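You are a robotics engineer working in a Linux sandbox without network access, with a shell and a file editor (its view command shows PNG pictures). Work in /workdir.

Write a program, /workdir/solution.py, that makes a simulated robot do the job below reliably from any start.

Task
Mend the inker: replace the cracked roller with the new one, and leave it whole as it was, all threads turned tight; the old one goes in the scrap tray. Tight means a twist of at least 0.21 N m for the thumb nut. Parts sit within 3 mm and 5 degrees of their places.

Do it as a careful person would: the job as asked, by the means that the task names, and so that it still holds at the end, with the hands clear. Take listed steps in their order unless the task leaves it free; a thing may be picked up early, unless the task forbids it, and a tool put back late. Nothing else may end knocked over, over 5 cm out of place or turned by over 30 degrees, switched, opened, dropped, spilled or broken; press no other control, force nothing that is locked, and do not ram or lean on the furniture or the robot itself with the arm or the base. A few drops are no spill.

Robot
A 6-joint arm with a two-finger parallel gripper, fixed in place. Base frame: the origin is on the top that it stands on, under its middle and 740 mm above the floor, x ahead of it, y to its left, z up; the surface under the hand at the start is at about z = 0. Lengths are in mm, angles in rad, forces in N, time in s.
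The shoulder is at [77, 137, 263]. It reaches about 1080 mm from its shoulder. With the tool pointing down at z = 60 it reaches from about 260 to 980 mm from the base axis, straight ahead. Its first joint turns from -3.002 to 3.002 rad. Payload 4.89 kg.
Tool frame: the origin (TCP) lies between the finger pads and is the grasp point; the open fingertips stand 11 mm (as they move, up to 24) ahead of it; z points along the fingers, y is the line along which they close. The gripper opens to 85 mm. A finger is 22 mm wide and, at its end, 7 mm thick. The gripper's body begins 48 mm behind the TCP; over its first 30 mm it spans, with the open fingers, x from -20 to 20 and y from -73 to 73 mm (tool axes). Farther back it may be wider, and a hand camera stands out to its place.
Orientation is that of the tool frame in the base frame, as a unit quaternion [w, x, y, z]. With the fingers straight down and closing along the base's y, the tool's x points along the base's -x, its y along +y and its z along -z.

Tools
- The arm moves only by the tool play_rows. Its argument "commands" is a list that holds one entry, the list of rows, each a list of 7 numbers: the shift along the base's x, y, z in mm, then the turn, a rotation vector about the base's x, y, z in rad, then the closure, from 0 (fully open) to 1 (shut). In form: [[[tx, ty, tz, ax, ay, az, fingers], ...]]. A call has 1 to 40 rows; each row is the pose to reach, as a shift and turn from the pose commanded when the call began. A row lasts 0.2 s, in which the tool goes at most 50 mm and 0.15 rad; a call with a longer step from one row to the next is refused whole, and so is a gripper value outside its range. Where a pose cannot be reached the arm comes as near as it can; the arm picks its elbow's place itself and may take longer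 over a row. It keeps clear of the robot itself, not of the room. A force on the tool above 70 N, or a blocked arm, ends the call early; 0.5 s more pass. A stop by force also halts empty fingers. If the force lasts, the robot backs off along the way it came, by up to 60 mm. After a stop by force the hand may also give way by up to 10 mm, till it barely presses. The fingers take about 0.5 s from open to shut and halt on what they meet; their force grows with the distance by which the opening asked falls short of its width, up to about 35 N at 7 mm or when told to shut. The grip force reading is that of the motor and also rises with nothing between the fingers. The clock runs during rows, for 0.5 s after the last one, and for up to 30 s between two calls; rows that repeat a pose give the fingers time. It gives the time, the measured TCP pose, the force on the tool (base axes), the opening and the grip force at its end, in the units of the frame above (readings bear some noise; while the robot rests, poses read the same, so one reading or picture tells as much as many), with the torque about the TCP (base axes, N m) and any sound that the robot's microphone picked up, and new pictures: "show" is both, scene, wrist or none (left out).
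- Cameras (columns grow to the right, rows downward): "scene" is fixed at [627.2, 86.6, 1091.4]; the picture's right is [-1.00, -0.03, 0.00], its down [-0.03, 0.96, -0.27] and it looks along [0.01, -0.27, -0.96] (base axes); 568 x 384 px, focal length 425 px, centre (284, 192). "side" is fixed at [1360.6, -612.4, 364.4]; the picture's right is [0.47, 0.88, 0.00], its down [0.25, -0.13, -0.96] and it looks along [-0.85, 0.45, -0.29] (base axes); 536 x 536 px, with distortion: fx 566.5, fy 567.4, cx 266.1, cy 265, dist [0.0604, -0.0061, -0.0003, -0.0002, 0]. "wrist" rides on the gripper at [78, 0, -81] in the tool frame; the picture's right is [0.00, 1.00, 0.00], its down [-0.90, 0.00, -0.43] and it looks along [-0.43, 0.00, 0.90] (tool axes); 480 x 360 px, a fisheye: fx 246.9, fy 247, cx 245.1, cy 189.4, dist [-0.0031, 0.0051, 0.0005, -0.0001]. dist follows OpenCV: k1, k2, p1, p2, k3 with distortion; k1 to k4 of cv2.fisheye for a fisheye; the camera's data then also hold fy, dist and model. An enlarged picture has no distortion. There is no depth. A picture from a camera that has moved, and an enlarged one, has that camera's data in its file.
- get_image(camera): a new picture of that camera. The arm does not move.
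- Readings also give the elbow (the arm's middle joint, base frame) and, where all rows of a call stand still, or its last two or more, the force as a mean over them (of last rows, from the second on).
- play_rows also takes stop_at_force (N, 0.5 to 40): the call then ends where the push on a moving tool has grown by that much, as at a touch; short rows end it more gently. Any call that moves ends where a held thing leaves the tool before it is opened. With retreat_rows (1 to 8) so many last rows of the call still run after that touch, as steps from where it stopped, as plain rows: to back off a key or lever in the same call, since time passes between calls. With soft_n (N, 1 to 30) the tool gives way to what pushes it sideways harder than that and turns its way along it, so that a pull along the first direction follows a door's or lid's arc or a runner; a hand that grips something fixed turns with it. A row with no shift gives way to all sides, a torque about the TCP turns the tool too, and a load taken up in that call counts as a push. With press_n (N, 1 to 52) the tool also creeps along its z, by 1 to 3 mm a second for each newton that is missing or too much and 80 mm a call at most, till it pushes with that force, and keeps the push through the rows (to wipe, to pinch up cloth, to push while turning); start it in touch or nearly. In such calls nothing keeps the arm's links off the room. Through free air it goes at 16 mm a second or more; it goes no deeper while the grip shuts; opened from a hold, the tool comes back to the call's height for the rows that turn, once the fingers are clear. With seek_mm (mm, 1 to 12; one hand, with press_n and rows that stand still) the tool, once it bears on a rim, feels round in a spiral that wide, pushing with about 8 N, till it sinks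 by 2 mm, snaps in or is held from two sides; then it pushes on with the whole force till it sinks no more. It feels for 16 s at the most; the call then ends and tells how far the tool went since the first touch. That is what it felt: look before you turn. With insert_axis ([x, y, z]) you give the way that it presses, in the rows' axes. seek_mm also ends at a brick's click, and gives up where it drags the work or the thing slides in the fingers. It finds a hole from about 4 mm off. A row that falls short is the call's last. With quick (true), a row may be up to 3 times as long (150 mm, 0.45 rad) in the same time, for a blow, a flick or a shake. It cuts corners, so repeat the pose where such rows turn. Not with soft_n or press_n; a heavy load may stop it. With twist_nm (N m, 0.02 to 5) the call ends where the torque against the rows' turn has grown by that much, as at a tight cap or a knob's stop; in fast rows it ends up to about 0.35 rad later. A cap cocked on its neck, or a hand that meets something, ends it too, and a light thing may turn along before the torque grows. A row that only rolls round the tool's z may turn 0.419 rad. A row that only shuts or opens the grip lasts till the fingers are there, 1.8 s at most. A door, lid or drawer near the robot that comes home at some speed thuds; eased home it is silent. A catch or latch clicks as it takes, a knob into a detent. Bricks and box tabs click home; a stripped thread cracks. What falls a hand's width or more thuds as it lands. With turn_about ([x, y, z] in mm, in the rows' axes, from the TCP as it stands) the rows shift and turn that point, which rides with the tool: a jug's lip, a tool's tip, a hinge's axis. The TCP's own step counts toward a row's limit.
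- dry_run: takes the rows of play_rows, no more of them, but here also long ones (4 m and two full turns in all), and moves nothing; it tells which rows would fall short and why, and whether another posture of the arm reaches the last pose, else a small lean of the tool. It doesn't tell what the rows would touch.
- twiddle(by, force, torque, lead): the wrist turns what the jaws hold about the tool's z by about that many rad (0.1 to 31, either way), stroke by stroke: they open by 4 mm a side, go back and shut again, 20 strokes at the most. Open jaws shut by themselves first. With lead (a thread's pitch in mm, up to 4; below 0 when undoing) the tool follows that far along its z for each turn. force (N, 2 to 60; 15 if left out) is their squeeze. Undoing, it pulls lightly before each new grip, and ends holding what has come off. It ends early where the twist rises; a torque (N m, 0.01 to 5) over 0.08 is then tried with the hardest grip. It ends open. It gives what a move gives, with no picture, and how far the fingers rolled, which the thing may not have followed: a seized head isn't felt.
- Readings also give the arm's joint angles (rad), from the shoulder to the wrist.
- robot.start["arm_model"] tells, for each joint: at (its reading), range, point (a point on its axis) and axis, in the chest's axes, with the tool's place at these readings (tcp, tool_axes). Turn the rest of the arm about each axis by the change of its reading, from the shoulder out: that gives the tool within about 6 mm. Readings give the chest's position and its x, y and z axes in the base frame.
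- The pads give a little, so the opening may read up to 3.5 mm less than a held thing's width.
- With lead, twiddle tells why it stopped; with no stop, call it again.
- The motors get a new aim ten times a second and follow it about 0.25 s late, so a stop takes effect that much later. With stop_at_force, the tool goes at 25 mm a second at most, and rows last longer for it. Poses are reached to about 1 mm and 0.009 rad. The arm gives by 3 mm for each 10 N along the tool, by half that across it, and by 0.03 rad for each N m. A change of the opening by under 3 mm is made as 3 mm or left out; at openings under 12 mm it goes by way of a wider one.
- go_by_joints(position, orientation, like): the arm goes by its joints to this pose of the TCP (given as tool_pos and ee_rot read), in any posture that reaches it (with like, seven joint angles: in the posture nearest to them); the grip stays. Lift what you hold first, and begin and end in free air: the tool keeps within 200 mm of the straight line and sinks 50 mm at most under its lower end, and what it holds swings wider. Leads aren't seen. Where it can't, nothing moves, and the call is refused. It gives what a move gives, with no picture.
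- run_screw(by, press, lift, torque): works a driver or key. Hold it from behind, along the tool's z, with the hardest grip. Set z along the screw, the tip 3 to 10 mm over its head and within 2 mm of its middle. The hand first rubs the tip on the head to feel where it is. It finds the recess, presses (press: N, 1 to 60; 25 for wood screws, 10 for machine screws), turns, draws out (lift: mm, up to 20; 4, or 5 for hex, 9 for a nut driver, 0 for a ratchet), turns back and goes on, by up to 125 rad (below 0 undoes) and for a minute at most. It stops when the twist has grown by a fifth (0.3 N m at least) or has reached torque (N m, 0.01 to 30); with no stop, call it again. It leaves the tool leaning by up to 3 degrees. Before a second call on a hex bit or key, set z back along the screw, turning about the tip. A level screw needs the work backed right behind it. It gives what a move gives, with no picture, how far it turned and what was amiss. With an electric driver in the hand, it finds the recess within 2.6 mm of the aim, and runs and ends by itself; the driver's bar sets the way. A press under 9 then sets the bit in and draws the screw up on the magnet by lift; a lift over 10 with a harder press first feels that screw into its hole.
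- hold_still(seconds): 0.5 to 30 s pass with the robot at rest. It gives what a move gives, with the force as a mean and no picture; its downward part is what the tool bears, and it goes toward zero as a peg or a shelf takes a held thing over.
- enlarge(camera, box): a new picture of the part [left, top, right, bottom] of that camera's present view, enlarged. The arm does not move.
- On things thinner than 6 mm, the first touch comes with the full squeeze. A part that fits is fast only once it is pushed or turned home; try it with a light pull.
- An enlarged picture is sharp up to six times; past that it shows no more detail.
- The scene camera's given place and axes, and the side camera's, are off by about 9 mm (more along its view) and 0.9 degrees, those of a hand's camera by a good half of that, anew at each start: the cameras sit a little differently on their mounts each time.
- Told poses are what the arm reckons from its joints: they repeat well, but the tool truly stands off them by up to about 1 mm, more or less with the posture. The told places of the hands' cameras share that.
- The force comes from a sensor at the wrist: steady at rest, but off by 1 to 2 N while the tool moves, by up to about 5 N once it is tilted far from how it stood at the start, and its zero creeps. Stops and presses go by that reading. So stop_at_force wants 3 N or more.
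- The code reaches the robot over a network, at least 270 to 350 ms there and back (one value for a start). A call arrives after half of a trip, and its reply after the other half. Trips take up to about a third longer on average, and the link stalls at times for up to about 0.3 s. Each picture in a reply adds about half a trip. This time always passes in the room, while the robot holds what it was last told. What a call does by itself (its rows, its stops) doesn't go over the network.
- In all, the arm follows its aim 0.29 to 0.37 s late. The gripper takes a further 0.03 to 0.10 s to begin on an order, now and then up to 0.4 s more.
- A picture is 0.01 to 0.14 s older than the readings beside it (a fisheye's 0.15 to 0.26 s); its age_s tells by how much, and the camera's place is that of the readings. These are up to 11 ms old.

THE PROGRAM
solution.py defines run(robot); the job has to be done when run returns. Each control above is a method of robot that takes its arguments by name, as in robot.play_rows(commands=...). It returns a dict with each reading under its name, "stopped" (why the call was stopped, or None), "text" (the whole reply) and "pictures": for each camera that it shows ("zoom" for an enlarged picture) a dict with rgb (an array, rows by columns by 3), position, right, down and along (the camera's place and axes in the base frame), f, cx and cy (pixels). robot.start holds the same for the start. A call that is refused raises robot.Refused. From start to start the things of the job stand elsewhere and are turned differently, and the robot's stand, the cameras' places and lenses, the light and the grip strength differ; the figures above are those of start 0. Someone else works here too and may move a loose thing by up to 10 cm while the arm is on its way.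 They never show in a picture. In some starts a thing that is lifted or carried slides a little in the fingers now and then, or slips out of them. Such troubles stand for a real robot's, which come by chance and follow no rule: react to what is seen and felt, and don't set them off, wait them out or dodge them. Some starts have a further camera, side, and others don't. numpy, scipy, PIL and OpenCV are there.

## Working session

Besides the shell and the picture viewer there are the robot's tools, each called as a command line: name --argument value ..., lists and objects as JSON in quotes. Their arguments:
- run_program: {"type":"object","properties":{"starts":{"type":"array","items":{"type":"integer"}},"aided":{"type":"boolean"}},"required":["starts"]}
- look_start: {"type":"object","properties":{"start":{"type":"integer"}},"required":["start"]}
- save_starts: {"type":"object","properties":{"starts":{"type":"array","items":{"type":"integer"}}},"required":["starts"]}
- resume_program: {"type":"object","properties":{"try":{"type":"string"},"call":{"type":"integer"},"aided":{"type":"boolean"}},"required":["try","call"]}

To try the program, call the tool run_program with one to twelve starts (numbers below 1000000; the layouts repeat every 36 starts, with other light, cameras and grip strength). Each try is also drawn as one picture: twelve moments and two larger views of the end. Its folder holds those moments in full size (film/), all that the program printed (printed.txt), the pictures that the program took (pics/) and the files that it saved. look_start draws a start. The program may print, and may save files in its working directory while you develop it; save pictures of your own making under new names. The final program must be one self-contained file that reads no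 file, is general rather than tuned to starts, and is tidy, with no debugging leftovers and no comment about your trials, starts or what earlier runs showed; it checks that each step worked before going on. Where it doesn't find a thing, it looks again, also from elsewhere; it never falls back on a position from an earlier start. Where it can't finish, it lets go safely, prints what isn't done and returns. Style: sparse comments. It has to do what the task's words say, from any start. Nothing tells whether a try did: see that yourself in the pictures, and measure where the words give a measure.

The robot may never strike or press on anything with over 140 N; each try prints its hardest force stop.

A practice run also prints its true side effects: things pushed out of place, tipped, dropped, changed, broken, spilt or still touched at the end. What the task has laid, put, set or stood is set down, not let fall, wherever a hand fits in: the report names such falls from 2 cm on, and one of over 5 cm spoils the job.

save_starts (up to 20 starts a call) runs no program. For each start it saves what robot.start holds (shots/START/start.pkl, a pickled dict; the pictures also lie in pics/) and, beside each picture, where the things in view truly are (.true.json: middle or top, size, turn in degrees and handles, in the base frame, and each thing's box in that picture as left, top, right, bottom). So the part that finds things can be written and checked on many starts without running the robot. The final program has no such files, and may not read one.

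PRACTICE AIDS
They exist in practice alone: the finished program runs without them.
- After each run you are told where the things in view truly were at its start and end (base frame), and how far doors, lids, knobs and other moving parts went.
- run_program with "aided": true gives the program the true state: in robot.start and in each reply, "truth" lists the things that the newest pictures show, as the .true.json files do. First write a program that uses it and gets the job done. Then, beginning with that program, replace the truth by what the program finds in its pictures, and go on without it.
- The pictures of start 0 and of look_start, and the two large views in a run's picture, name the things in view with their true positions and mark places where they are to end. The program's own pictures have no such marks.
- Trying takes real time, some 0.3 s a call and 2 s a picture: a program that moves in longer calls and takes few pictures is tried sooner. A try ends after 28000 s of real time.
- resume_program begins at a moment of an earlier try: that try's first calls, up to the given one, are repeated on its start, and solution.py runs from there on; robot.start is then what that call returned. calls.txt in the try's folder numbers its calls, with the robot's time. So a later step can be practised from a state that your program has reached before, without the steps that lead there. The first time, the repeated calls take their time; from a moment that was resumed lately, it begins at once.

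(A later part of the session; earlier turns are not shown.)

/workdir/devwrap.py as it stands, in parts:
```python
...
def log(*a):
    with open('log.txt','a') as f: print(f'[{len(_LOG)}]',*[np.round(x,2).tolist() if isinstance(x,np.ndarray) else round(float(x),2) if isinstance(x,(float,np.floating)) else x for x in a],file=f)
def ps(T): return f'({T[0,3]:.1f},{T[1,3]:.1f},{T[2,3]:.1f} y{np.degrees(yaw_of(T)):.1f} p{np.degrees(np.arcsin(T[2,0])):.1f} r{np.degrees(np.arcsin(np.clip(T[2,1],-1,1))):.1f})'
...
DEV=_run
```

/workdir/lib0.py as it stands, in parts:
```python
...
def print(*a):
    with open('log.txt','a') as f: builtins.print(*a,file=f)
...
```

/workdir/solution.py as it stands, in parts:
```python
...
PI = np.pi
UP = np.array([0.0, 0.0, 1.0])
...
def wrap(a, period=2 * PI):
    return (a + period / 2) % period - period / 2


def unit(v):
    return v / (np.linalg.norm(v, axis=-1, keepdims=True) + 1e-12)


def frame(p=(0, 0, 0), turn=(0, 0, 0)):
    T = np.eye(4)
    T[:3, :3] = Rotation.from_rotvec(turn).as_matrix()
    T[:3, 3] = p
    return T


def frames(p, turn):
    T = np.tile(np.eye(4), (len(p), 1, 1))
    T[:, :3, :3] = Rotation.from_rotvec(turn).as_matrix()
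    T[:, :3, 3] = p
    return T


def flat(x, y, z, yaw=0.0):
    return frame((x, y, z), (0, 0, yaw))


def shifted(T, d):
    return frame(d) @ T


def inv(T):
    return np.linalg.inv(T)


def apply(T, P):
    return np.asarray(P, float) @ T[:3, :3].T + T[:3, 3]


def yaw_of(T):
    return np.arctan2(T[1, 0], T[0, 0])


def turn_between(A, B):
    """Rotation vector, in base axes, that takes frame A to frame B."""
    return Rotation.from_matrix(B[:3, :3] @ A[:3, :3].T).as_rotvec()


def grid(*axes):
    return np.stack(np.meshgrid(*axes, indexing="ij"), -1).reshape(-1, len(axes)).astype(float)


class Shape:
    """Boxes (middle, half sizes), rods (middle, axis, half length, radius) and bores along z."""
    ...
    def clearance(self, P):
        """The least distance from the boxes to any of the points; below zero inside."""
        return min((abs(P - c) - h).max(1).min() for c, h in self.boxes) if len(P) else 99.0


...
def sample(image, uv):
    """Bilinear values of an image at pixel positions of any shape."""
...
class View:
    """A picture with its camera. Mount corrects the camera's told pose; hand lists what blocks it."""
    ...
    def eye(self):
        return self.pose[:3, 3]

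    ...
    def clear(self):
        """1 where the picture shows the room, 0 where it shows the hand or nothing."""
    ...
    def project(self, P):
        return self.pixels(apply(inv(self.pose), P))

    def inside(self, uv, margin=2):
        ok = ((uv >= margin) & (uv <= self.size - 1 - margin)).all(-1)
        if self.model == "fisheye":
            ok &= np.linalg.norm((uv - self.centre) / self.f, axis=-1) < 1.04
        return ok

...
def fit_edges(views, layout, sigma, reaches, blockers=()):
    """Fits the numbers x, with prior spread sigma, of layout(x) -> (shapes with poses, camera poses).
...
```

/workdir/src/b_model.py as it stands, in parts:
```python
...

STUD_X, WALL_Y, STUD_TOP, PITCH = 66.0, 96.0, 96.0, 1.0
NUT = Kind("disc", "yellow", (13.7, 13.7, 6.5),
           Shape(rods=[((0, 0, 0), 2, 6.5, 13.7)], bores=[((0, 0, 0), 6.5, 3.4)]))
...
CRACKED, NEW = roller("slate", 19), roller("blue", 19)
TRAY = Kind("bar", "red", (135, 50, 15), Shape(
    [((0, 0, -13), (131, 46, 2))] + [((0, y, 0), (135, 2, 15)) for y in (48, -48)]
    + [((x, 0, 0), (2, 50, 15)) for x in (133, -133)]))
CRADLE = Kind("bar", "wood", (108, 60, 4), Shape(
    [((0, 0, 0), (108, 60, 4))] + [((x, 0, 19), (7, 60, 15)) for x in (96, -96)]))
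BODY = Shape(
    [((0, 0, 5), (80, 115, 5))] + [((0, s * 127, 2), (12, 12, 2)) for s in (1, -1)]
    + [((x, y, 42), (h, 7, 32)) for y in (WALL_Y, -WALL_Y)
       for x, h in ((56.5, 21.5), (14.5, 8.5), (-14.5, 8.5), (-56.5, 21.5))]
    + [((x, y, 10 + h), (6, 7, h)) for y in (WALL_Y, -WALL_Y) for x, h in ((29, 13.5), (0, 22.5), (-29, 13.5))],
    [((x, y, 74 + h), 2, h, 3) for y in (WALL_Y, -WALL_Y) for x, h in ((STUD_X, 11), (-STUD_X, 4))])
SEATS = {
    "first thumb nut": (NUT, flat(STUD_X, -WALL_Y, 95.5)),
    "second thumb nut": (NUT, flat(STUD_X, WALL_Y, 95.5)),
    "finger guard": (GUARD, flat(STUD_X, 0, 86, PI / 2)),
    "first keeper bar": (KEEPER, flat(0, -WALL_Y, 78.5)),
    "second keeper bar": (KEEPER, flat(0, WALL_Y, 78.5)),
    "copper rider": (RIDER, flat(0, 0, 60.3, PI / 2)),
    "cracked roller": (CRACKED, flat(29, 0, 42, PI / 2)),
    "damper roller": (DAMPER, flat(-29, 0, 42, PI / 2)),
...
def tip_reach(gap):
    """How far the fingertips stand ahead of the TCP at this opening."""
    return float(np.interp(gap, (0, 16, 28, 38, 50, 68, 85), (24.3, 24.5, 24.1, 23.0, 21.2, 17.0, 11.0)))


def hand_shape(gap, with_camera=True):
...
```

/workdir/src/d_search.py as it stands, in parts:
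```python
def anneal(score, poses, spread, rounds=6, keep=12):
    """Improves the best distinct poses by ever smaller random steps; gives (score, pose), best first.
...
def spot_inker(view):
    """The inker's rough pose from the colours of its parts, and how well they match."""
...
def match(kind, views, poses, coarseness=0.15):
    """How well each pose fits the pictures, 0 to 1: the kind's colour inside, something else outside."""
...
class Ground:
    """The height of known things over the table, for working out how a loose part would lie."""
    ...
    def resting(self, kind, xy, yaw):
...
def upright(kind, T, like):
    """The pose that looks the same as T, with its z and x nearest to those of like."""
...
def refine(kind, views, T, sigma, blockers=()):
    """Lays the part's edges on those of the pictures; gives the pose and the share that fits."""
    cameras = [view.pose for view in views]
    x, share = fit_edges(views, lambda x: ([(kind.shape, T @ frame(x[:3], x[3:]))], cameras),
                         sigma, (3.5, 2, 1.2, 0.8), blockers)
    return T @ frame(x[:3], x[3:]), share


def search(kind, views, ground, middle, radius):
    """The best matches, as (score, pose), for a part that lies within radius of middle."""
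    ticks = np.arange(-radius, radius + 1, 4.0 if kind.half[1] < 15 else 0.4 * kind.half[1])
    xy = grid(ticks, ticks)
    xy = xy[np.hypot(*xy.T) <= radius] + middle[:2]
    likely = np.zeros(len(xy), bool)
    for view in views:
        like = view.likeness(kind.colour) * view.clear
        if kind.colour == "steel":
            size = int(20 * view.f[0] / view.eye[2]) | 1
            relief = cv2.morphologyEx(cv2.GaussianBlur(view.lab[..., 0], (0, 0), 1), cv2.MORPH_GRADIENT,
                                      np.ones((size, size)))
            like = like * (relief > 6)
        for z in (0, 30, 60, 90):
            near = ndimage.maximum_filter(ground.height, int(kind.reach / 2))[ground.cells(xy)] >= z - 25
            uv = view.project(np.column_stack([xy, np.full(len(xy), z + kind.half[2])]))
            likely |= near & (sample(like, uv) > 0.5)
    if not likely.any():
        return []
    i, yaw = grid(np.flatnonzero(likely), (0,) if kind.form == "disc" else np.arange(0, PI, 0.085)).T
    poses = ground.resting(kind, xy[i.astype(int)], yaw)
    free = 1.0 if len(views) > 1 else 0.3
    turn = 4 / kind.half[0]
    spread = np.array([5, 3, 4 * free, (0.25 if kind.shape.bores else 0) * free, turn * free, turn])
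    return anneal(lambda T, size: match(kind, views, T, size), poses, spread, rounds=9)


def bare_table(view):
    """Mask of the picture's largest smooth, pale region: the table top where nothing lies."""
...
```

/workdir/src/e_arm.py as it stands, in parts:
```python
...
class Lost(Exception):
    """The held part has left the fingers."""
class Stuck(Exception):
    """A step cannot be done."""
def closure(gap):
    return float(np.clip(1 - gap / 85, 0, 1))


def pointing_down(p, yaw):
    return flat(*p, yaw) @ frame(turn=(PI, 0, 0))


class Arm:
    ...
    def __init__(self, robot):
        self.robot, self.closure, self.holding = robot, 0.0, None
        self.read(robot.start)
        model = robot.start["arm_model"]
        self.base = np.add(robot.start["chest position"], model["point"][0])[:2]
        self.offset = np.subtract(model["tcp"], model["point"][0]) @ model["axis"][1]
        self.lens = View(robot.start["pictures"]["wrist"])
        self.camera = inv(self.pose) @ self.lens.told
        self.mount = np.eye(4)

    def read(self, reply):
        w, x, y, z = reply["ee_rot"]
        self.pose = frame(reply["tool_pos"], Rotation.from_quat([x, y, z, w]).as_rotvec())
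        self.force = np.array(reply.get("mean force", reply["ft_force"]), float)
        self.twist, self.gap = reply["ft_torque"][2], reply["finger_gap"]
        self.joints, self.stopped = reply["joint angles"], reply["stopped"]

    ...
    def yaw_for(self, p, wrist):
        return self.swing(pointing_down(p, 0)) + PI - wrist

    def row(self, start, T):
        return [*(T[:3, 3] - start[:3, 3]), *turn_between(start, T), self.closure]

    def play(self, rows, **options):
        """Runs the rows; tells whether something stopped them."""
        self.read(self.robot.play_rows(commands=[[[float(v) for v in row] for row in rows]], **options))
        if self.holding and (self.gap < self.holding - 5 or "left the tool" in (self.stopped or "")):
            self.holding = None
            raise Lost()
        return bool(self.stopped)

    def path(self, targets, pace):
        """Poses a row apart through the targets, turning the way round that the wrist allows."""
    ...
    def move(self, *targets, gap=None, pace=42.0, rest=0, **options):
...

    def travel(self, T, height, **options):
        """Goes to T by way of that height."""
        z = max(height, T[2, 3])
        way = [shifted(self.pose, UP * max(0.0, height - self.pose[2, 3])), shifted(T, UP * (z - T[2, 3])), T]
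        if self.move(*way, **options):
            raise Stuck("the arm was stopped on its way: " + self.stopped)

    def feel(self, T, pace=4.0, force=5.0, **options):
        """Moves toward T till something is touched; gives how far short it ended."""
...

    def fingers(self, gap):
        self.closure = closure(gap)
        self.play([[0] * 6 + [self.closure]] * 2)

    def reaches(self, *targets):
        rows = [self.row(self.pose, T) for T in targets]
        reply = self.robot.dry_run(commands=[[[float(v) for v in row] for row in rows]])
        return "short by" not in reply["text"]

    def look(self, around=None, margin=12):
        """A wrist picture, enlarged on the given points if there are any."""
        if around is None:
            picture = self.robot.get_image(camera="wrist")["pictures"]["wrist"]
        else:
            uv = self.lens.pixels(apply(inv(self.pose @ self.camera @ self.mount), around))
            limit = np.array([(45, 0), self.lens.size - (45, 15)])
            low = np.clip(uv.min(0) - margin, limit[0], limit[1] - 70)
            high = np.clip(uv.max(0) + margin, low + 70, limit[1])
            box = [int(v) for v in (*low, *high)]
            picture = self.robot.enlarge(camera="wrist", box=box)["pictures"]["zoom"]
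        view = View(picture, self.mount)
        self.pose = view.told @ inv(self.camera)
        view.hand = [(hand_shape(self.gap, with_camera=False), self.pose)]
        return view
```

View /tmp/m.png

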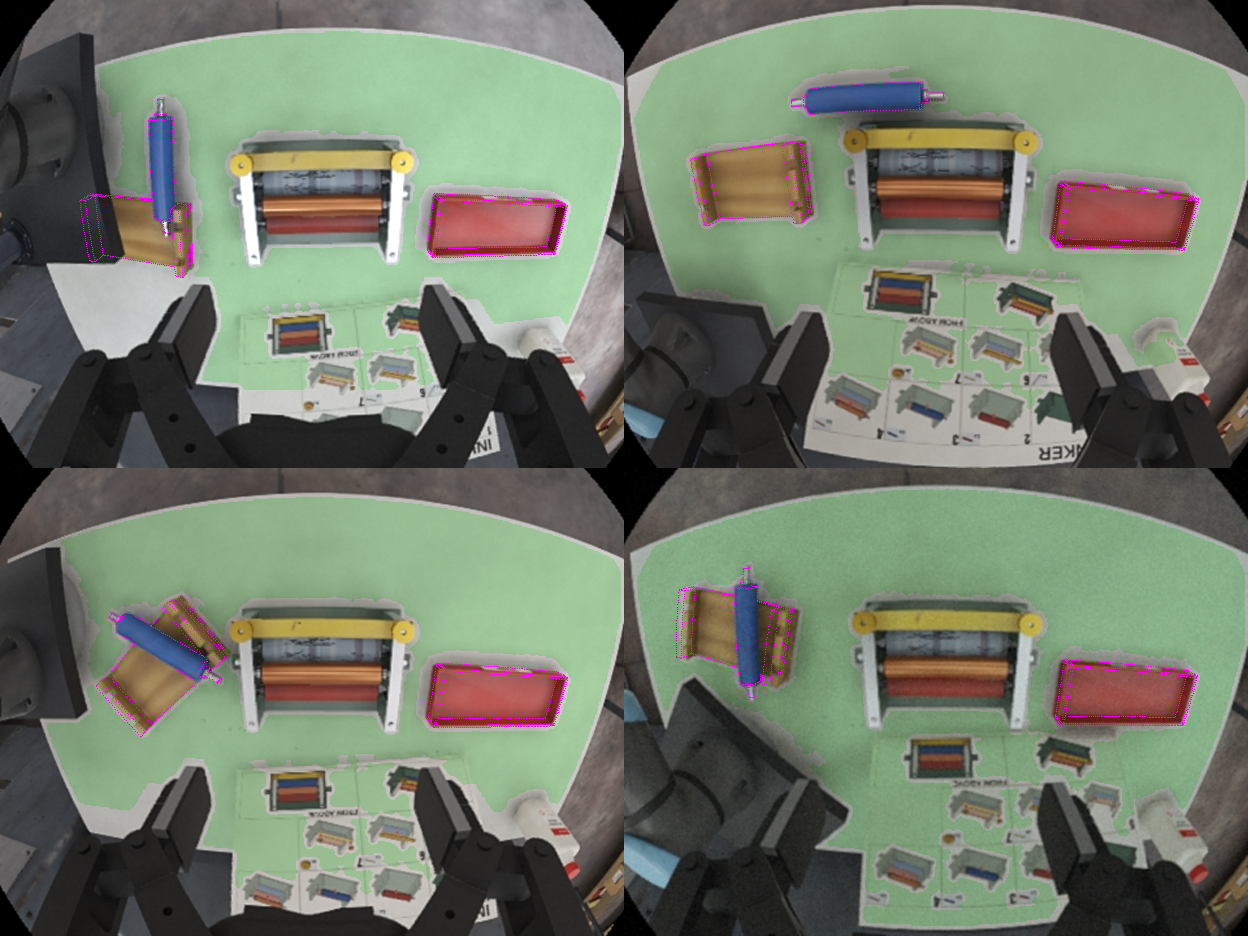

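```bash
cd /workdir; cat > ed.py <<'E'
def sub(f,*pairs):
    f='/workdir/src/'+f if '/' not in f else f
    s=open(f).read()
    for a,b in zip(pairs[::2],pairs[1::2]):
        assert s.count(a)==1,(s.count(a),a)
        s=s.replace(a,b)
    open(f,'w').write(s)
E
python3 - <<'E'
from ed import sub
sub('d_search.py','''    free = 1.0 if len(views) > 1 else 0.3
''','''    free = float(len(views) > 1)
''')
sub('e_arm.py','''commands=[[[float(v) for v in row] for row in rows]], **options''','''commands=[np.round(rows, 5).tolist()], **options''',
'''        rows = [self.row(self.pose, T) for T in targets]
        reply = self.robot.dry_run(commands=[[[float(v) for v in row] for row in rows]])
        return "short by" not in reply["text"]
''','''        poses = self.path(targets, 40)
        rows = [self.row(self.pose, T) for T in poses[::-1][::1 + len(poses) // 40][::-1]]
        return "fall short" not in self.robot.dry_run(commands=[np.round(rows, 5).tolist()])["text"]
''',
'''    def travel(self, T, height, **options):
        """Goes to T by way of that height."""
        z = max(height, T[2, 3])
        way = [shifted(self.pose, UP * max(0.0, height - self.pose[2, 3])), shifted(T, UP * (z - T[2, 3])), T]
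        if self.move(*way, **options):
''','''    def way(self, T, height):
        """Up to that height, across, and down to T."""
        return [shifted(P, UP * max(0.0, height - P[2, 3])) for P in (self.pose, T)] + [T]

    def travel(self, T, height=CLEAR_Z + 25, **options):
        if self.move(*self.way(T, height), **options):
''',
'''    def fingers(self, gap):''','''    def line_up(self, T, within=0.25):
        """Works off what a move has left, on those axes only that are still out."""
        for _ in range(10):
            error = np.array(self.row(self.pose, T)[:6])
            out = abs(error) > (within, within, 0.7, 0.008, 0.008, within / 100)
            if not out.any():
                return
            self.play([[*np.where(out, 0.7 * error, 0), self.closure]])

    def roll_rows(self, angle, step=0.41, rise=0.0):
        """Rows that turn the upright tool about the vertical."""
        n = int(abs(angle) / step) + 1
        return [[0, 0, rise, 0, 0, angle * i / n, self.closure] for i in range(1, n + 1)]

    def fingers(self, gap):''',
'''        view = View(picture, self.mount)
        self.pose = view.told @ inv(self.camera)
''','''        view = View(picture, self.mount)
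        if len(self.sightings) < 8:
            self.sightings.append(inv(self.pose) @ view.told)
            turn = Rotation.from_matrix([T[:3, :3] for T in self.sightings]).mean().as_rotvec()
            self.camera = frame(np.mean(self.sightings, axis=0)[:3, 3], turn)
        self.pose = view.told @ inv(self.camera)
''',
'''        self.mount = np.eye(4)
''','''        self.sightings, self.mount = [self.camera], np.eye(4)
''')
sub('b_model.py','''STUD_X, WALL_Y, STUD_TOP, PITCH = 66.0, 96.0, 96.0, 1.0
''','''STUD_X, WALL_Y, WALL_TOP, STUD_TOP, PITCH = 66.0, 96.0, 74.0, 96.0, 1.0
CLEAR_Z = 118.0
TIGHT = 0.33
''')
E
cat > src/f_bench.py <<'E'


# ---------------------------------------------------------------- knowing where things are

class Part:
    def __init__(self, name, kind, seat=None):
        self.name, self.kind, self.seat, self.pose = name, kind, seat, seat
        self.untouched = seat is not None

    @property
    def cloud(self):
        return apply(self.pose, self.kind.shape.cloud)

    def off(self, T):
        """How far each of its two ends is from where it would be at pose T, in base axes."""
        ends = [(self.kind.half[0], 0, 0), (-self.kind.half[0], 0, 0)]
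        return apply(upright(self.kind, self.pose, T), ends) - apply(T, ends)

    def seated(self):
        tilt = np.linalg.norm(turn_between(upright(self.kind, self.pose, self.seat), self.seat))
        return np.linalg.norm(self.off(self.seat), axis=1).max() < 2.8 and tilt < 0.08


class Bench:
    """What stands on the table, as the cameras show it."""
    SEEN = 0.42
    CELL, CORNER, CELLS = 4.0, np.array([-80.0, -640.0]), (130, 320)

    def __init__(self, arm):
        self.arm, self.inker, self.parts = arm, None, {}
        self.held, self.grip, self.bare = None, None, None

    def things(self, but=None):
        return [(BODY, self.inker)] + [(p.kind.shape, p.pose) for p in self.parts.values()
                                       if p is not but and p is not self.held and p.pose is not None]

    def cloud(self, but=None):
        return np.vstack([apply(T, shape.cloud) for shape, T in self.things(but)])

    def near(self, part):
        return [(shape, T) for shape, T in self.things(part) if np.linalg.norm(T[:2, 3] - part.pose[:2, 3]) < 280]

    def over_inker(self, x, y, z, yaw):
        T = self.inker @ pointing_down((x, y, z), yaw)
        return T if abs(self.arm.wrist(T)) < 2.75 else T @ flat(0, 0, 0, PI)

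    def look(self, around=None):
        view = self.arm.look(around)
        if self.held:
            kind = self.held.kind
            slices = [((x, 0, 0), (kind.reach / 4, *kind.half[1:] + 1)) for x in np.arange(-3, 4, 2) * kind.reach / 4]
            view.hand.append((Shape(slices), self.arm.pose @ self.grip))
        return view

    def find_inker(self):
        arm, robot = self.arm, self.arm.robot
        views = [View(picture) for picture in robot.start["pictures"].values()]
        high = pointing_down((*arm.pose[:2, 3], 400), yaw_of(arm.pose))
        for swing in (0.0, 0.6, -0.6, -1.2, 1.2, 0.0):
            score, self.inker = max((spot_inker(view) for view in views), key=lambda found: found[0])
            if score > 0.55:
                arm.travel(self.over_inker(60, 0, 380, 0), 380)
                score, self.inker = spot_inker(arm.look())
                if score > 0.65:
                    return
            arm.travel(flat(*arm.base, 0, swing) @ flat(*-arm.base, 0) @ high, 400)
            views = [View(robot.get_image(camera="scene")["pictures"]["scene"]), arm.look()]
        raise Stuck("the inker was not found")

    def measure_inker(self):
        """Fits the inker's pose and the wrist camera's mounting together, from several sides."""
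        arm, views = self.arm, []
        model = [(kind.shape, T) for kind, T in SEATS.values()] + [(BODY, np.eye(4))]
        for place in ((60, 0, 380, 0), (0, 0, 180, PI), (STUD_X, 0, 150, PI / 2),
                      (10, WALL_Y, 135, 0), (10, -WALL_Y, 135, 0)):
            arm.travel(self.over_inker(*place), rest=1)
            views.append(arm.look(apply(self.inker, BODY.cloud)))
        random, best = np.random.default_rng(0), (0.0, None, None)
        for attempt in range(12):
            guess = frame(random.normal(size=3) * min(attempt, 5))

            def layout(x):
                inker, mount = self.inker @ flat(x[6], x[7], 0, x[8]), guess @ frame(x[:3], x[3:6])
                return [(shape, inker @ T) for shape, T in model], [view.told @ mount for view in views]

            x, share = fit_edges(views, layout, (5, 5, 7, 0.01, 0.01, 0.01, 10, 10, 0.03),
                                 (14, 10, 7, 5, 3, 2, 1.2, 0.8))
            if share > best[0]:
                best = share, layout(x)[0][-1][1], inv(views[0].told) @ views[0].pose
            if best[0] > 0.7:
                break
        if best[0] < 0.5:
            raise Stuck("the inker could not be measured")
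        _, self.inker, arm.mount = best
        log('calib',attempt,best[0],ps(self.inker),ps(arm.mount)) #DEV
        for name, (kind, T) in SEATS.items():
            seat = self.inker @ T
            if abs(arm.wrist(seat @ frame(turn=(PI, 0, 0)))) > 2.5:
                seat = seat @ flat(0, 0, 0, PI)
            self.parts[name] = Part(name, kind, seat)
        for name, kind in (("scrap tray", TRAY), ("cradle", CRADLE), ("new roller", NEW)):
            self.parts[name] = Part(name, kind)
        self.parts["new roller"].seat = self.parts["cracked roller"].seat

    def survey(self, x=60.0, y=0.0):
        """Looks over the table from above: where it is bare, and where the loose things are."""
        self.arm.travel(self.reachable(self.over_inker(x, y, 360, 0)), CLEAR_Z + 40, gap=None if self.held else 85)
        view = self.look()
        cells = grid(*map(np.arange, self.CELLS)) * self.CELL + self.CORNER
        uv = view.project(apply(self.inker, np.column_stack([cells, np.zeros(len(cells))])))
        self.bare = ((sample(bare_table(view), uv) > 0.5) & view.inside(uv)).reshape(self.CELLS)
        for name in ("scrap tray", "cradle", "new roller"):
            part = self.parts[name]
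            if part is not self.held and not (part.kind is NEW and part.pose is not None and part.seated()):
                ground = Ground(self.cloud(part) if part.kind is NEW else np.zeros((1, 3)))
                found = search(part.kind, [view], ground, self.inker[:3, 3], 650)
                part.pose = found[0][1] if found and found[0][0] > 0.35 else None
                log('survey',name,found and found[0][0],found and ps(found[0][1])) #DEV

    def reachable(self, T):
        """A viewing pose near T that lies well within the arm's range."""
        d = T[:2, 3] - self.arm.base
        p = (*self.arm.base + unit(d) * np.clip(np.hypot(*d), 330, 960 - 0.5 * T[2, 3]), T[2, 3])
        wrist = self.arm.wrist(pointing_down(p, yaw_of(T)))
        return pointing_down(p, self.arm.yaw_for(p, np.clip(wrist, -2.7, 2.7)))

    def sight(self, part, views):
        """Corrects the part's pose if the pictures, the last one too, show it about where it was."""
        kind, T = part.kind, part.pose
        turn = 2 / kind.half[0]
        steps = grid(np.arange(-12, 13, 4), np.arange(-12, 13, 3), (0,), (0,), (0,), np.arange(-4, 5, 2) * turn)
        spread = np.array([3, 2, 0, 0, 0, turn])
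        found = anneal(lambda P, size: match(kind, views, P, size), T @ frames(steps[:, :3], steps[:, 3:]), spread,
                       keep=3)
        sigma = (3, 3, 2.5, 0.03 if kind.shape.bores else 1e-4, 0.03, 0.03)
        fits = [refine(kind, views, start, sigma, self.near(part)) for start in (T, found[0][1])]
        fits = [(match(kind, views[-1:], P[None])[0], share, P) for P, share in fits]
        score, share, P = max(fits, key=lambda fit: fit[0] + fit[1])
        log('sight',part.name,score,share,ps(P),'moved',ps(inv(T)@P),TRUE(part,P)) #DEV
        if score < 0.25 or score + share < 0.95:
            return False
        part.pose = upright(kind, P, flat(0, 0, 0, yaw_of(T)))
        return True

    def hunt(self, part, last, attempt, ruled_out):
        """Looks for a missing part from two places; gives its likeliest pose, or None."""
        x, y = apply(inv(self.inker), last[:3, 3])[:2]
        x, y, z = ((np.clip(x, 20, 160), y, 260), (70, 0, 380), (70, -280, 330), (70, 280, 330), (0, 0, 330))[attempt % 5]
        views = []
        for side in (-1, 1):
            self.arm.travel(self.reachable(self.over_inker(x + 20 * side, y + 70 * side, z, 0)), 240, gap=85)
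            views.append(self.look())
        others = [p.pose for p in self.parts.values() if p is not part and p.kind is part.kind and p.pose is not None]
        middle, radius = (last, 260) if attempt == 0 else (self.inker, 700)
        for score, T in search(part.kind, views, Ground(self.cloud(part)), middle[:3, 3], radius):
            log('hunt',part.name,attempt,score,ps(T),TRUE(part,T)) #DEV
            if score > 0.25 and all(np.linalg.norm(T[:3, 3] - P[:3, 3]) > 14 for P in others + ruled_out):
                return upright(part.kind, T, flat(0, 0, 0, yaw_of(last)))
        return None

    def measure_grip(self):
        """Sees how the held part sits in the fingers, and so where it is."""
        arm, part = self.arm, self.held
        kind = part.kind
        view = arm.look(apply(arm.pose @ self.grip, kind.shape.cloud), margin=20)
        pads = flat(0, 0, tip_reach(kind.width) - 3)
        steps = grid(np.arange(-24, 25, 4), (0,), np.arange(-4, 11, 2), (0,), np.arange(-0.6, 0.61, 0.05), (0,))
        poses = arm.pose @ pads @ frames(steps[:, :3], steps[:, 3:]) @ inv(pads) @ self.grip
        found = anneal(lambda P, size: match(kind, [view], P, 0.4 * size), poses,
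                       np.array([2, 0.3, 1.5, 0, 0.03, 0.003]), keep=4)
        sigma = (3, 0.7, 3, 0.02 if kind.shape.bores else 1e-4, 0.06, 0.01)
        fits = [refine(kind, [view], T, sigma) for T in (arm.pose @ self.grip, found[0][1], found[1][1])]
        merits = [share + match(kind, [view], T[None], 0.0)[0] for T, share in fits]
        T, share = fits[int(np.argmax(np.add(merits, (0.05, 0, 0))))]
        log('grip',part.name,np.array(merits),share,ps(frame(turn=(PI,0,0))@inv(arm.pose)@T),TRUE(part,T)) #DEV
        if share > 0.35:
            self.grip = upright(kind, inv(arm.pose) @ T, self.grip)
        part.pose = arm.pose @ self.grip
E
cat > src/g_job.py <<'E'


# ---------------------------------------------------------------- the job

def room_for_hand(T, gap, cloud):
    """The hand's least distance from the points at tool pose T, and the height of its lowest corner."""
    hand = hand_shape(gap)
    lowest = min(apply(T, c)[2] - abs(T[2, :3]) @ h for c, h in hand.boxes)
    P = apply(inv(T), cloud)
    return hand.clearance(P[(P[:, 2] < 40) & (abs(P[:, 1]) < 90) & (abs(P[:, 0] - 35) < 90)]), lowest


def backed(T, distance):
    return T @ flat(0, 0, -distance)


class Job:
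    def __init__(self, robot):
        self.arm = Arm(robot)
        self.bench = Bench(self.arm)

    # -------- taking

    def grips(self, part):
        """Ways to take the part that leave room for the hand, best first: (tool pose in its frame, opening)."""
        kind, arm, cloud = part.kind, self.arm, self.bench.cloud(part)
        cloud = cloud[np.linalg.norm(cloud[:, :2] - part.pose[:2, 3], axis=1) < 200]
        hz = kind.half[2]
        if kind.form == "disc":
            options = grid(np.arange(-5, 7) * PI / 6, (0,), (0,), (0, 0.3, -0.3), (hz - 1.2, hz - 4), (14, 7))
        elif kind.form == "bar":
            options = grid((0, PI), np.arange(-50, 71, 12) + 2, (0,), (0, 0.25, -0.25, 0.5, -0.5),
                           (hz + 2, hz - 0.6, hz - 3), (14, 7))
        else:
            tilts = (0, 0.18, -0.18, 0.36, -0.36, 0.54, -0.54)
            options = grid((0, PI), (0, 20, -20, 40, -40, 58, -58), tilts, tilts, (hz - 10, 3.5, 0.3), (14, 7))
        turn, shift, lean, pitch, depth, slack = options.T
        costs = (0.6 * abs(turn) + 0.16 * abs(shift) + 14 * abs(lean) + 18 * abs(pitch)
                 + 1.2 * (depth.max() - depth) + 0.3 * (14 - slack))
        for margin in (0.6, -0.8):
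            for turn, shift, lean, pitch, depth, slack in options[np.argsort(costs, kind="stable")]:
                grip = (flat(kind.grip_at + shift, 0, 0, turn) @ frame(turn=(PI + lean, 0, 0))
                        @ frame(turn=(0, pitch, 0)) @ flat(0, 0, depth - tip_reach(kind.width)))
                T = part.pose @ grip
                if abs(arm.wrist(T)) < 2.8 and T[2, 2] < -0.72:
                    yield grip, kind.width + slack, margin, cloud

    def plan_grip(self, part, avoid=()):
        """The best grip that has room and that the arm can reach."""
        arm, failed = self.arm, []
        for grip, gap, margin, cloud in self.grips(part):
            T = part.pose @ grip
            radius, wrist = np.linalg.norm(apply(T, (0, 0, -242))[:2] - arm.base), arm.wrist(T)
            if any(abs(radius - 550) > abs(r - 550) - 10 and abs(wrist - w) < 1 for r, w in failed):
                continue
            if any(np.allclose(grip[:2], other[:2], atol=0.05) for other in avoid):
                continue
            if room_for_hand(T, part.kind.width, cloud[:0])[1] < -1.5:
                continue
            if any(room_for_hand(backed(T, back), gap, cloud)[0] < margin for back in (0, 15, 40)):
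                continue
            if arm.reaches(*arm.way(backed(T, 110), CLEAR_Z + 25), backed(T, -3)):
                return grip, gap
            failed.append((radius, wrist))
        raise Stuck(f"there is no way to take the {part.name} where it lies")

    def locate(self, part):
        """Brings the camera over the part, wherever it has got to; gives the picture that shows it."""
        arm, bench, ruled_out = self.arm, self.bench, []
        last = bench.inker if part.pose is None else part.pose
        for attempt in range(9):
            if part.pose is not None:
                above = pointing_down((*part.pose[:2, 3], max(part.pose[2, 3] + 90, 150)), yaw_of(part.pose))
                if abs(arm.wrist(above)) > 2.7:
                    above = above @ flat(0, 0, 0, PI)
                if not arm.reaches(*arm.way(above, CLEAR_Z + 25)):
                    above = bench.reachable(shifted(above, 50 * UP))
                arm.travel(above, gap=70)
                view = arm.look(part.cloud, margin=25)
                if bench.sight(part, [view]):
                    return view
                if attempt:
                    ruled_out.append(part.pose)
            part.pose = bench.hunt(part, last, attempt, ruled_out)
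        raise Stuck(f"the {part.name} was not found")

    def take(self, part):
        arm, bench, kind, avoid = self.arm, self.bench, part.kind, []
        for _ in range(6):
            view = None if part.untouched else self.locate(part)
            part.untouched = False
            stud = self.stud_under(part)
            if stud is not None:
                return self.unscrew(part, stud)
            grip, gap = self.plan_grip(part, avoid)
            log('plan',part.name,ps(grip),gap) #DEV
            hover = kind.half[2] + 28
            arm.travel(backed(part.pose @ grip, 110 if part.pose[2, 3] < 40 else hover + 15), gap=gap)
            if arm.feel(backed(part.pose @ grip, hover), pace=12, force=10) > 4:
                avoid.append(grip)
            elif view is None or bench.sight(part, [view, arm.look(part.cloud, margin=20)]):
                T = part.pose @ grip
                arm.move(backed(T, hover - 5))
                arm.line_up(backed(T, hover - 5), within=0.5)
                short = arm.feel(shifted(arm.pose, (hover - 3.5) * np.round(T[:3, 2], 2)), pace=2.5)
                if short < 5:
                    if short and kind.form != "rod":
                        arm.move(shifted(arm.pose, 0.5 * UP))
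                    arm.fingers(0)
                    log('closed',short,arm.gap,arm.force,ps(arm.pose)) #DEV
                    if abs(arm.gap - kind.width) < 3:
                        self.hold(part)
                        if arm.feel(shifted(arm.pose, 26 * UP), pace=3, force=16) < 4:
                            return None
                    self.let_go(gap)
                log('missed',short,arm.gap) #DEV
                avoid = avoid[-1:] + [grip]
            arm.feel(backed(arm.pose, hover), pace=6, force=16)
        raise Stuck(f"the {part.name} could not be picked up")

    def hold(self, part):
        self.bench.held, self.arm.holding = part, part.kind.width
        grip = inv(self.arm.pose) @ part.pose
        if part.kind.form != "bar":
            grip = upright(part.kind, grip, pointing_down((0, 0, 0), 0 if grip[0, 0] > 0 else PI))
        grip[1, 3] = 0
        self.bench.grip = grip

    def let_go(self, gap):
        if self.bench.held:
            self.bench.held.pose = self.arm.pose @ self.bench.grip
        self.bench.held = self.arm.holding = None
        self.arm.fingers(gap)

    # -------- carrying and setting down

    def tool_for(self, target):
        return target @ inv(self.bench.grip)

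    def carry(self, target, hover):
        """Brings the held part to that height over the target, clear of the inker on the way."""
        arm, bench = self.arm, self.bench
        hang = max(T[2, 3] - apply(T @ bench.grip, bench.held.kind.shape.cloud)[:, 2].min()
                   for T in (arm.pose, self.tool_for(target)))
        height = CLEAR_Z + max(hang, 25)
        T = self.tool_for(target)
        arm.travel(shifted(T, UP * max(height - T[2, 3], hover)), height, pace=30)
        bench.measure_grip()
        return arm.feel(shifted(self.tool_for(target), hover * UP), pace=5, force=6) < 2

    def lower(self, hover):
        """Lowers the held part till it touches; gives how far above its aim that was."""
        return self.arm.feel(shifted(self.arm.pose, -(hover + 2) * UP), pace=1.5, force=4) - 2

    def release(self):
        """Opens, draws back and looks at the part; tells whether it is seen where it was let go."""
        arm, part = self.arm, self.bench.held
        self.let_go(part.kind.width + 10)
        arm.feel(backed(arm.pose, 30), pace=6, force=12)
        arm.move(shifted(arm.pose, UP * max(25.0, CLEAR_Z + 25 - arm.pose[2, 3])), gap=60)
        return self.bench.sight(part, [arm.look(part.cloud, margin=20)])

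    def parking_place(self, part):
        """A bare place on the table for the held part, near the inker and away from the edge."""
        arm, bench, kind = self.arm, self.bench, part.kind

        def cells(P):
            ij = np.rint((P[..., :2] - bench.CORNER) / bench.CELL).astype(int)
            return tuple(np.moveaxis(np.clip(ij, 0, np.subtract(bench.CELLS, 1)), -1, 0))

        def distance(mask):
            return ndimage.distance_transform_edt(np.pad(mask[1:-1, 1:-1], 1)) * bench.CELL

        cloud, free, table = bench.cloud(), bench.bare.copy(), np.zeros(bench.CELLS, np.uint8)
        if free.any():
            cv2.fillConvexPoly(table, cv2.convexHull(cv2.findNonZero(free.astype(np.uint8))), 1)
        free[cells(apply(inv(bench.inker), cloud))] = False
        room, inland = distance(free), distance(table)
        x, y, yaw = grid(np.arange(-40, 420, 8), np.arange(-600, 600, 10), np.arange(4) * PI / 2).T
        places = frames(np.column_stack([x, y, np.full(len(x), kind.half[2])]), np.outer(yaw, UP))
        along = np.linspace(-1, 1, 13)[:, None] * (kind.reach - kind.half[1])
        spine = cells(places[:, None, :3, 3] + along * places[:, None, :3, 0])
        room, inland = room[spine].min(1) - kind.half[1], inland[spine].min(1)
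        places = bench.inker @ places
        radius = np.linalg.norm(places[:, :2, 3] - arm.base, axis=1)
        costs = (np.linalg.norm(places[:, :2, 3] - part.seat[:2, 3], axis=1) + 2 * np.maximum(80 - inland, 0)
                 + 4 * np.maximum(30 - room, 0) + 25 * abs(wrap(yaw + yaw_of(bench.inker) - yaw_of(part.pose)))
                 + 3 * np.maximum(abs(radius - 590) - 240, 0))
        usable, tried = np.flatnonzero((room > 20) & (inland > 28) & (abs(radius - 600) < 310)), []
        for place in places[usable[np.argsort(costs[usable])]]:
            T = self.tool_for(place)
            if abs(arm.wrist(T)) > 2.6 or any(np.allclose(T, other, atol=0.5 + 30 * (np.arange(4) == 3)) for other in tried):
                continue
            if room_for_hand(T, kind.width + 16, cloud)[0] > 9:
                if arm.reaches(*arm.way(T, CLEAR_Z + 30)):
                    return place
                tried.append(T)
        return None

    def park(self, part):
        """Sets the held part down on the table."""
        for _ in range(3):
            place = self.parking_place(part)
            log('park',part.name,place is not None and ps(inv(self.bench.inker)@place)) #DEV
            if place is not None and self.carry(place, 9) and self.lower(9) < 5:
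                self.release()
                return True
            self.bench.survey()
        raise Stuck(f"there is no free place for the {part.name}")

    def scrap(self, part):
        arm, bench, tray = self.arm, self.bench, self.bench.parts["scrap tray"]
        for y in (0, -200, 200):
            if tray.pose is not None:
                self.carry(self.place_in(tray, part), 60)
                if bench.sight(tray, [bench.look()]) and self.carry(self.place_in(tray, part), 9) and self.lower(9) < 5:
                    return self.release() and self.in_tray(part)
            bench.survey(y=y)
        raise Stuck("the scrap tray was not found")

    def place_in(self, tray, part):
        places = [flat(*tray.pose[:2, 3], 4 + part.kind.half[2], yaw_of(tray.pose) + turn) for turn in (0, PI)]
        return min(places, key=lambda place: abs(self.arm.wrist(self.tool_for(place))))

    def in_tray(self, part):
        P = apply(inv(self.bench.parts["scrap tray"].pose), part.cloud)
        return bool((abs(P[:, :2]) < TRAY.half[:2]).all() and part.pose[2, 3] < part.kind.half[2] + 10)

    def aim_at_seat(self, part):
        """The seat, turned so that the hand has room there, and how far above it the fingers end; or None."""
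        cloud = self.bench.cloud()
        for turn in (0, PI):
            seat = part.seat @ flat(0, 0, 0, turn)
            T = self.tool_for(seat)
            if abs(self.arm.wrist(T)) < 2.8 and T[2, 2] < -0.96 and abs(self.bench.grip[0, 3]) < 45:
                for spare in range(9 if part.kind.form == "rod" else 2):
                    if room_for_hand(shifted(T, spare * UP), part.kind.width + 8, cloud)[0] > -0.5:
                        return seat, spare
        return None

    def insert(self, part):
        """Lowers the held part into its slots or over its studs; tells whether it sits."""
        arm, bench, kind = self.arm, self.bench, part.kind
        hover = (WALL_TOP + 13 if kind.form == "rod" else STUD_TOP + kind.half[2] + 4) - part.seat[2, 3]
        nudges = ((0, 0, 0), (0, 0, 0), (0.8, 0, 0), (-0.8, 0, 0), (0, 0.8, 0), (0, -0.8, 0), (0, 0, 0.01),
                  (0, 0, -0.01), (1.6, 0, 0), (-1.6, 0, 0))
        for attempt, (x, y, yaw) in enumerate(nudges):
            aim = self.aim_at_seat(part)
            if aim is None:
                break
            seat, spare = aim
            if attempt == 0:
                self.carry(seat, hover)
            bench.measure_grip()
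            T = shifted(self.tool_for(seat @ flat(x, y, 0, yaw)), hover * UP)
            arm.feel(T, pace=3)
            arm.line_up(T)
            left = self.lower(hover)
            bench.measure_grip()
            log('insert',part.name,attempt,'left',left,'spare',spare,part.off(seat),arm.force) #DEV
            if part.off(seat)[:, 2].max() < spare + 2.5:
                if spare:
                    arm.move(shifted(arm.pose, 0.7 * UP))
                return self.release() and part.seated()
            arm.feel(shifted(arm.pose, UP * (hover + 2 - part.off(seat)[:, 2].min())), pace=3, force=16)
        self.park(part)
        return False

    # -------- the thumb nuts

    def stud_under(self, part):
        """The seat of the nut whose stud this part is on, if it is a nut and is on one."""
        for other in self.bench.parts.values():
            if part.kind is NUT and other.kind is NUT and (abs(part.off(other.seat) - (0, 0, 4)) < (3, 3, 7)).all():
                return other.seat
        return None

    def over_stud(self, seat, rise, wrist):
        """The tool pose that holds a nut which stands that far above its seat."""
        p = seat[:3, 3] + UP * (rise + 2 - NUT.half[2] + tip_reach(NUT.width))
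        return pointing_down(p, self.arm.yaw_for(p, wrist))

    def regrip(self, seat, rise, wrist):
        """Opens, rolls back to that wrist angle and grips again; gives the unloaded lift and twist readings."""
        arm = self.arm
        arm.closure = closure(NUT.width + 11)
        arm.play([[0] * 6 + [arm.closure]] + arm.roll_rows(arm.joints[-1] - wrist))
        arm.line_up(pointing_down(self.over_stud(seat, rise, wrist)[:3, 3], yaw_of(arm.pose)), within=0.45)
        arm.fingers(NUT.width + 11)
        unloaded = arm.force[2], arm.twist
        arm.fingers(0)
        if abs(arm.gap - NUT.width) > 3:
            raise Lost()
        return unloaded

    def still_threaded(self, unloaded, rise):
        """Pulls lightly at the gripped nut, and eases off again if it holds."""
        arm = self.arm
        arm.play([[0, 0, rise + 2.2, 0, 0, 0, 1]] * 4)
        log('pull',arm.force[2]-unloaded,arm.force,arm.pose[:3,3],arm.gap) #DEV
        if arm.force[2] > unloaded - 2.5:
            return False
        arm.play([[0, 0, -2.0, 0, 0, 0, 1]])
        return True

    def unscrew(self, part, seat):
        arm, end = self.arm, self.arm.WRIST_END
        rise = max(0.0, part.pose[2, 3] - seat[2, 3])
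        T = self.over_stud(seat, rise, end)
        arm.travel(shifted(T, 20 * UP), gap=NUT.width + 14)
        if arm.feel(T, pace=3) > 2:
            raise Lost()
        for _ in range(16):
            unloaded, _ = self.regrip(seat, rise, end)
            arm.play(arm.roll_rows(arm.joints[-1] + end))
            rise = min(rise + PITCH * end / PI, 7.0)
            if not self.still_threaded(unloaded, PITCH * end / PI):
                part.pose = flat(*seat[:2, 3], arm.pose[2, 3] - (T[2, 3] - part.pose[2, 3]))
                self.hold(part)
                if arm.feel(shifted(arm.pose, 12 * UP), pace=1.5, force=8) < 4:
                    return
                self.let_go(NUT.width + 11)
        raise Stuck(f"the {part.name} does not come off")

    def start_thread(self, part):
        """Sets the held nut on its stud and turns it on under a light push; tells whether the thread took."""
        arm, bench, end = self.arm, self.bench, self.arm.WRIST_END
        rise = STUD_TOP + NUT.half[2] - part.seat[2, 3]
        place = flat(*part.seat[:3, 3] + rise * UP, yaw_of(self.over_stud(part.seat, rise, 0.05 - end) @ bench.grip))
        self.carry(place, 4)
        for x, y in ((0, 0), (0, 0), (0.7, 0), (-0.7, 0), (0, 0.7), (0, -0.7)):
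            bench.measure_grip()
            T = shifted(self.tool_for(place), (x, y, 4))
            if T[2, 2] > -0.985 or abs(bench.grip[0, 3]) > 6:
                return False
            arm.feel(T, pace=3)
            arm.line_up(T, within=0.2)
            arm.fingers(0)
            unloaded = arm.force[2]
            left = self.lower(5)
            axis = frame(apply(arm.pose, bench.grip[:3, 3]))
            angles = np.linspace(0, arm.joints[-1] - end + 0.05, 41)[1:]
            rows = [[*(apply(axis @ flat(0, 0, 0, a) @ inv(axis), arm.pose[:3, 3]) - arm.pose[:3, 3]), 0, 0, a, 1]
                    for a in angles]
            if np.linalg.norm(axis[:2, 3] - arm.pose[:2, 3]) < 0.4:
                rows = arm.roll_rows(angles[-1], 0.2)
            jammed = arm.play(rows, press_n=4, twist_nm=0.15)
            log('start',left,jammed,arm.twist,arm.force,arm.pose[:3,3],'ecc',axis[:2, 3] - arm.pose[:2, 3]) #DEV
            if not jammed and self.still_threaded(unloaded, 1.2):
                return True
            if jammed:
                arm.play(arm.roll_rows(arm.joints[-1] + end, 0.2))
            if arm.feel(shifted(arm.pose, 8 * UP), pace=1.5, force=8) > 4:
                return True
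            arm.play(arm.roll_rows(arm.joints[-1] + end - 0.05))
        return False

    def screw(self, part):
        """Runs the held nut down its stud and tightens it; tells whether it sits and is tight."""
        arm, bench, end = self.arm, self.bench, self.arm.WRIST_END
        if not self.start_thread(part):
            self.park(part)
            return False
        self.let_go(NUT.width + 11)
        rise, tight = STUD_TOP + NUT.half[2] - part.seat[2, 3] - 2 * PITCH, False
        for _ in range(12):
            _, zero = self.regrip(part.seat, max(rise - 0.5 * PITCH, 0.0), -end)
            met = arm.play(arm.roll_rows(arm.joints[-1] - end, 0.41 if rise > 1.6 else 0.15), twist_nm=0.12)
            rise -= PITCH * (arm.joints[-1] + end) / (2 * PI)
            log('stroke',rise,met,arm.twist-zero,arm.force,arm.gap) #DEV
            if met:
                part.pose = shifted(part.seat, max(rise, 0.0) * UP)
                if bench.sight(part, [arm.look(part.cloud, margin=20)]) and part.pose[2, 3] > part.seat[2, 3] + 1.8:
                    if arm.joints[-1] < 0.5 - end:
                        break
                    continue
                rise, tight = 0.0, self.tighten(zero)
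                if tight:
                    break
        part.pose = shifted(part.seat, max(rise, 0.0) * UP)
        arm.fingers(NUT.width + 14)
        arm.move(shifted(arm.pose, 35 * UP), pace=15)
        return bench.sight(part, [arm.look(part.cloud, margin=20)]) and part.seated() and tight

    def tighten(self, zero):
        """Turns on in small steps till the twist is well over what counts as tight."""
        arm, reached = self.arm, 0
        for _ in range(25):
            if arm.joints[-1] > arm.WRIST_END + 0.05:
                break
            arm.play([[0, 0, 0, 0, 0, -0.04, 1]] * 2)
            log('tighten',arm.twist-zero,arm.gap) #DEV
            reached += arm.twist - zero > TIGHT
            if reached == 2 or arm.twist - zero > TIGHT + 0.08:
                return True
        return False

    # -------- the whole

    def shift(self, name, put):
        """Takes the part and puts it, again if it slips out or does not end where it should."""
        arm, bench = self.arm, self.bench
        part = bench.parts[name]
        for _ in range(7):
            log('==',name,put.__name__) #DEV
            try:
                self.take(part)
                bench.measure_grip()
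                if put(part):
                    return
            except Lost:
                log('LOST',name,ps(arm.pose)) #DEV
                self.let_go(part.kind.width + 10)
                arm.feel(backed(arm.pose, 30), pace=6, force=12)
                part.pose = Ground(bench.cloud(part)).resting(part.kind, part.pose[None, :2, 3], [yaw_of(part.pose)])[0]
                if np.linalg.norm(part.pose[:2, 3] - part.seat[:2, 3]) < 6:
                    part.pose = part.seat
        raise Stuck(f"the {name} did not get to its place")

    def steps(self):
        bench = self.bench
        covers = list(SEATS)[:6]

        def step(text, name, put):
            return text.format(name), lambda: self.shift(name, put)

        survey = ("look over the table", bench.survey)
        return ([("find the inker", bench.find_inker), ("measure the inker", bench.measure_inker), survey]
                + [step("take off the {}", name, self.park) for name in covers[:2]] + [survey]
                + [step("take off the {}", name, self.park) for name in covers[2:]]
                + [step("put the {} in the scrap tray", "cracked roller", self.scrap),
                   step("fit the {}", "new roller", self.insert)]
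                + [step("refit the {}", name, self.insert) for name in covers[:1:-1]]
                + [step("screw the {} tight", name, self.screw) for name in covers[1::-1]])

    def withdraw(self):
        """Sets down whatever is still held and takes the hand clear."""
        arm, held = self.arm, self.bench.held
        if held:
            try:
                self.park(held)
            except (Lost, Stuck, arm.robot.Refused):
                arm.holding = None
                arm.feel(shifted(arm.pose, (15 - arm.pose[2, 3]) * UP))
        self.let_go(min(85.0, arm.gap + 10))
        arm.move(shifted(arm.pose, UP * max(0.0, 250 - arm.pose[2, 3])), pace=25)


def run(robot):
    job = Job(robot)
    steps = job.steps()
    try:
        while steps:
            steps[0][1]()
            steps.pop(0)
        print("The inker is mended.")
    except (Stuck, robot.Refused) as trouble:
        print(f"Stopped: {trouble}. Not done: " + "; ".join(text for text, _ in steps) + ".")
    job.withdraw()
E
cat >> devwrap.py <<'E'
def TRUE(part,T):
    c=[t for t in REC.truth if part.name.endswith(t['name']) and 'centre' in t]
    if not c: return ''
    t=min(c,key=lambda t:np.linalg.norm(T[:3,3]-t['centre']))
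    return f"ERR {(T[:3,3]-t['centre']).round(1).tolist()} y{wrap(np.degrees(yaw_of(T))-t['yaw'],180):.0f} t{t['tilt']}"
E
cat > build.sh <<'E'
cd /workdir
if [ "$1" = final ]; then cat src/*.py | grep -v '#DEV$' > solution.py; else cat src/*.py devwrap.py $1 > solution.py; fi
python3 -m py_compile solution.py; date
E
cat > lg.sh <<'E'
d=${1:-$(ls -d runs/*|tail -1)}; echo $d; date
sed 's/-0\.0\b/0/g;s/\b0\.0\b/0/g;s/, /,/g;s/thumb //;s/ bar//' $d/log.txt | grep -v 'every row is in reach' | cut -c1-200
E
sh build.sh
```

```text
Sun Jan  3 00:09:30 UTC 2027
```

run_program --starts '[3]' --aided true

```text
start 3: the program ran to its end; ended at 1294 s after 744 calls; force stops 0; side effects: none; picture: runs/012_start3/film.png
truly, at the start (base frame, mm): damper roller middle [418.0, -176.0, 42.0], turned 135.0 degrees; new roller middle [289.0, 139.0, 25.0], turned 49.0 degrees; copper rider middle [438.0, -156.0, 60.0], turned 135.0 degrees; keeper bar middle [506.0, -223.0, 78.0], turned 135.0 degrees; keeper bar middle [371.0, -88.0, 78.0], turned 135.0 degrees; finger guard middle [485.0, -109.0, 86.0], turned 135.0 degrees; thumb nut middle [553.0, -177.0, 95.0], turned 135.0 degrees; thumb nut middle [417.0, -41.0, 95.0], turned 135.0 degrees; cracked roller middle [459.0, -135.0, 42.0], turned 135.0 degrees; scrap tray inside top [622.0, -410.0, 4.0], turned 135.0 degrees; inker leaflet middle [307.0, -438.0, 133.0], turned 145.0 degrees
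truly, at the end (base frame, mm): damper roller middle [418.0, -176.0, 42.0], turned 135.0 degrees; new roller middle [458.0, -135.0, 42.0], turned 135.0 degrees; copper rider middle [438.0, -155.0, 60.0], turned 135.0 degrees; keeper bar middle [506.0, -224.0, 78.0], turned 135.0 degrees; keeper bar middle [371.0, -88.0, 78.0], turned 135.0 degrees; finger guard middle [558.0, -51.0, 3.0], turned 135.0 degrees; thumb nut middle [627.0, -180.0, 7.0], turned -158.0 degrees; thumb nut middle [430.0, 45.0, 7.0], turned 68.0 degrees; cracked roller middle [621.0, -410.0, 23.0], turned 135.0 degrees; scrap tray inside top [622.0, -410.0, 4.0], turned 135.0 degrees; inker leaflet middle [307.0, -438.0, 133.0], turned 145.0 degrees; scrap tray middle [622.0, -410.0, 15.0], turned 135.0 degrees
Stopped: the first keeper bar did not get to its place. Not done: refit the first keeper bar; refit the finger guard; screw the second thumb nut tight; screw the first thumb nut tight.
```

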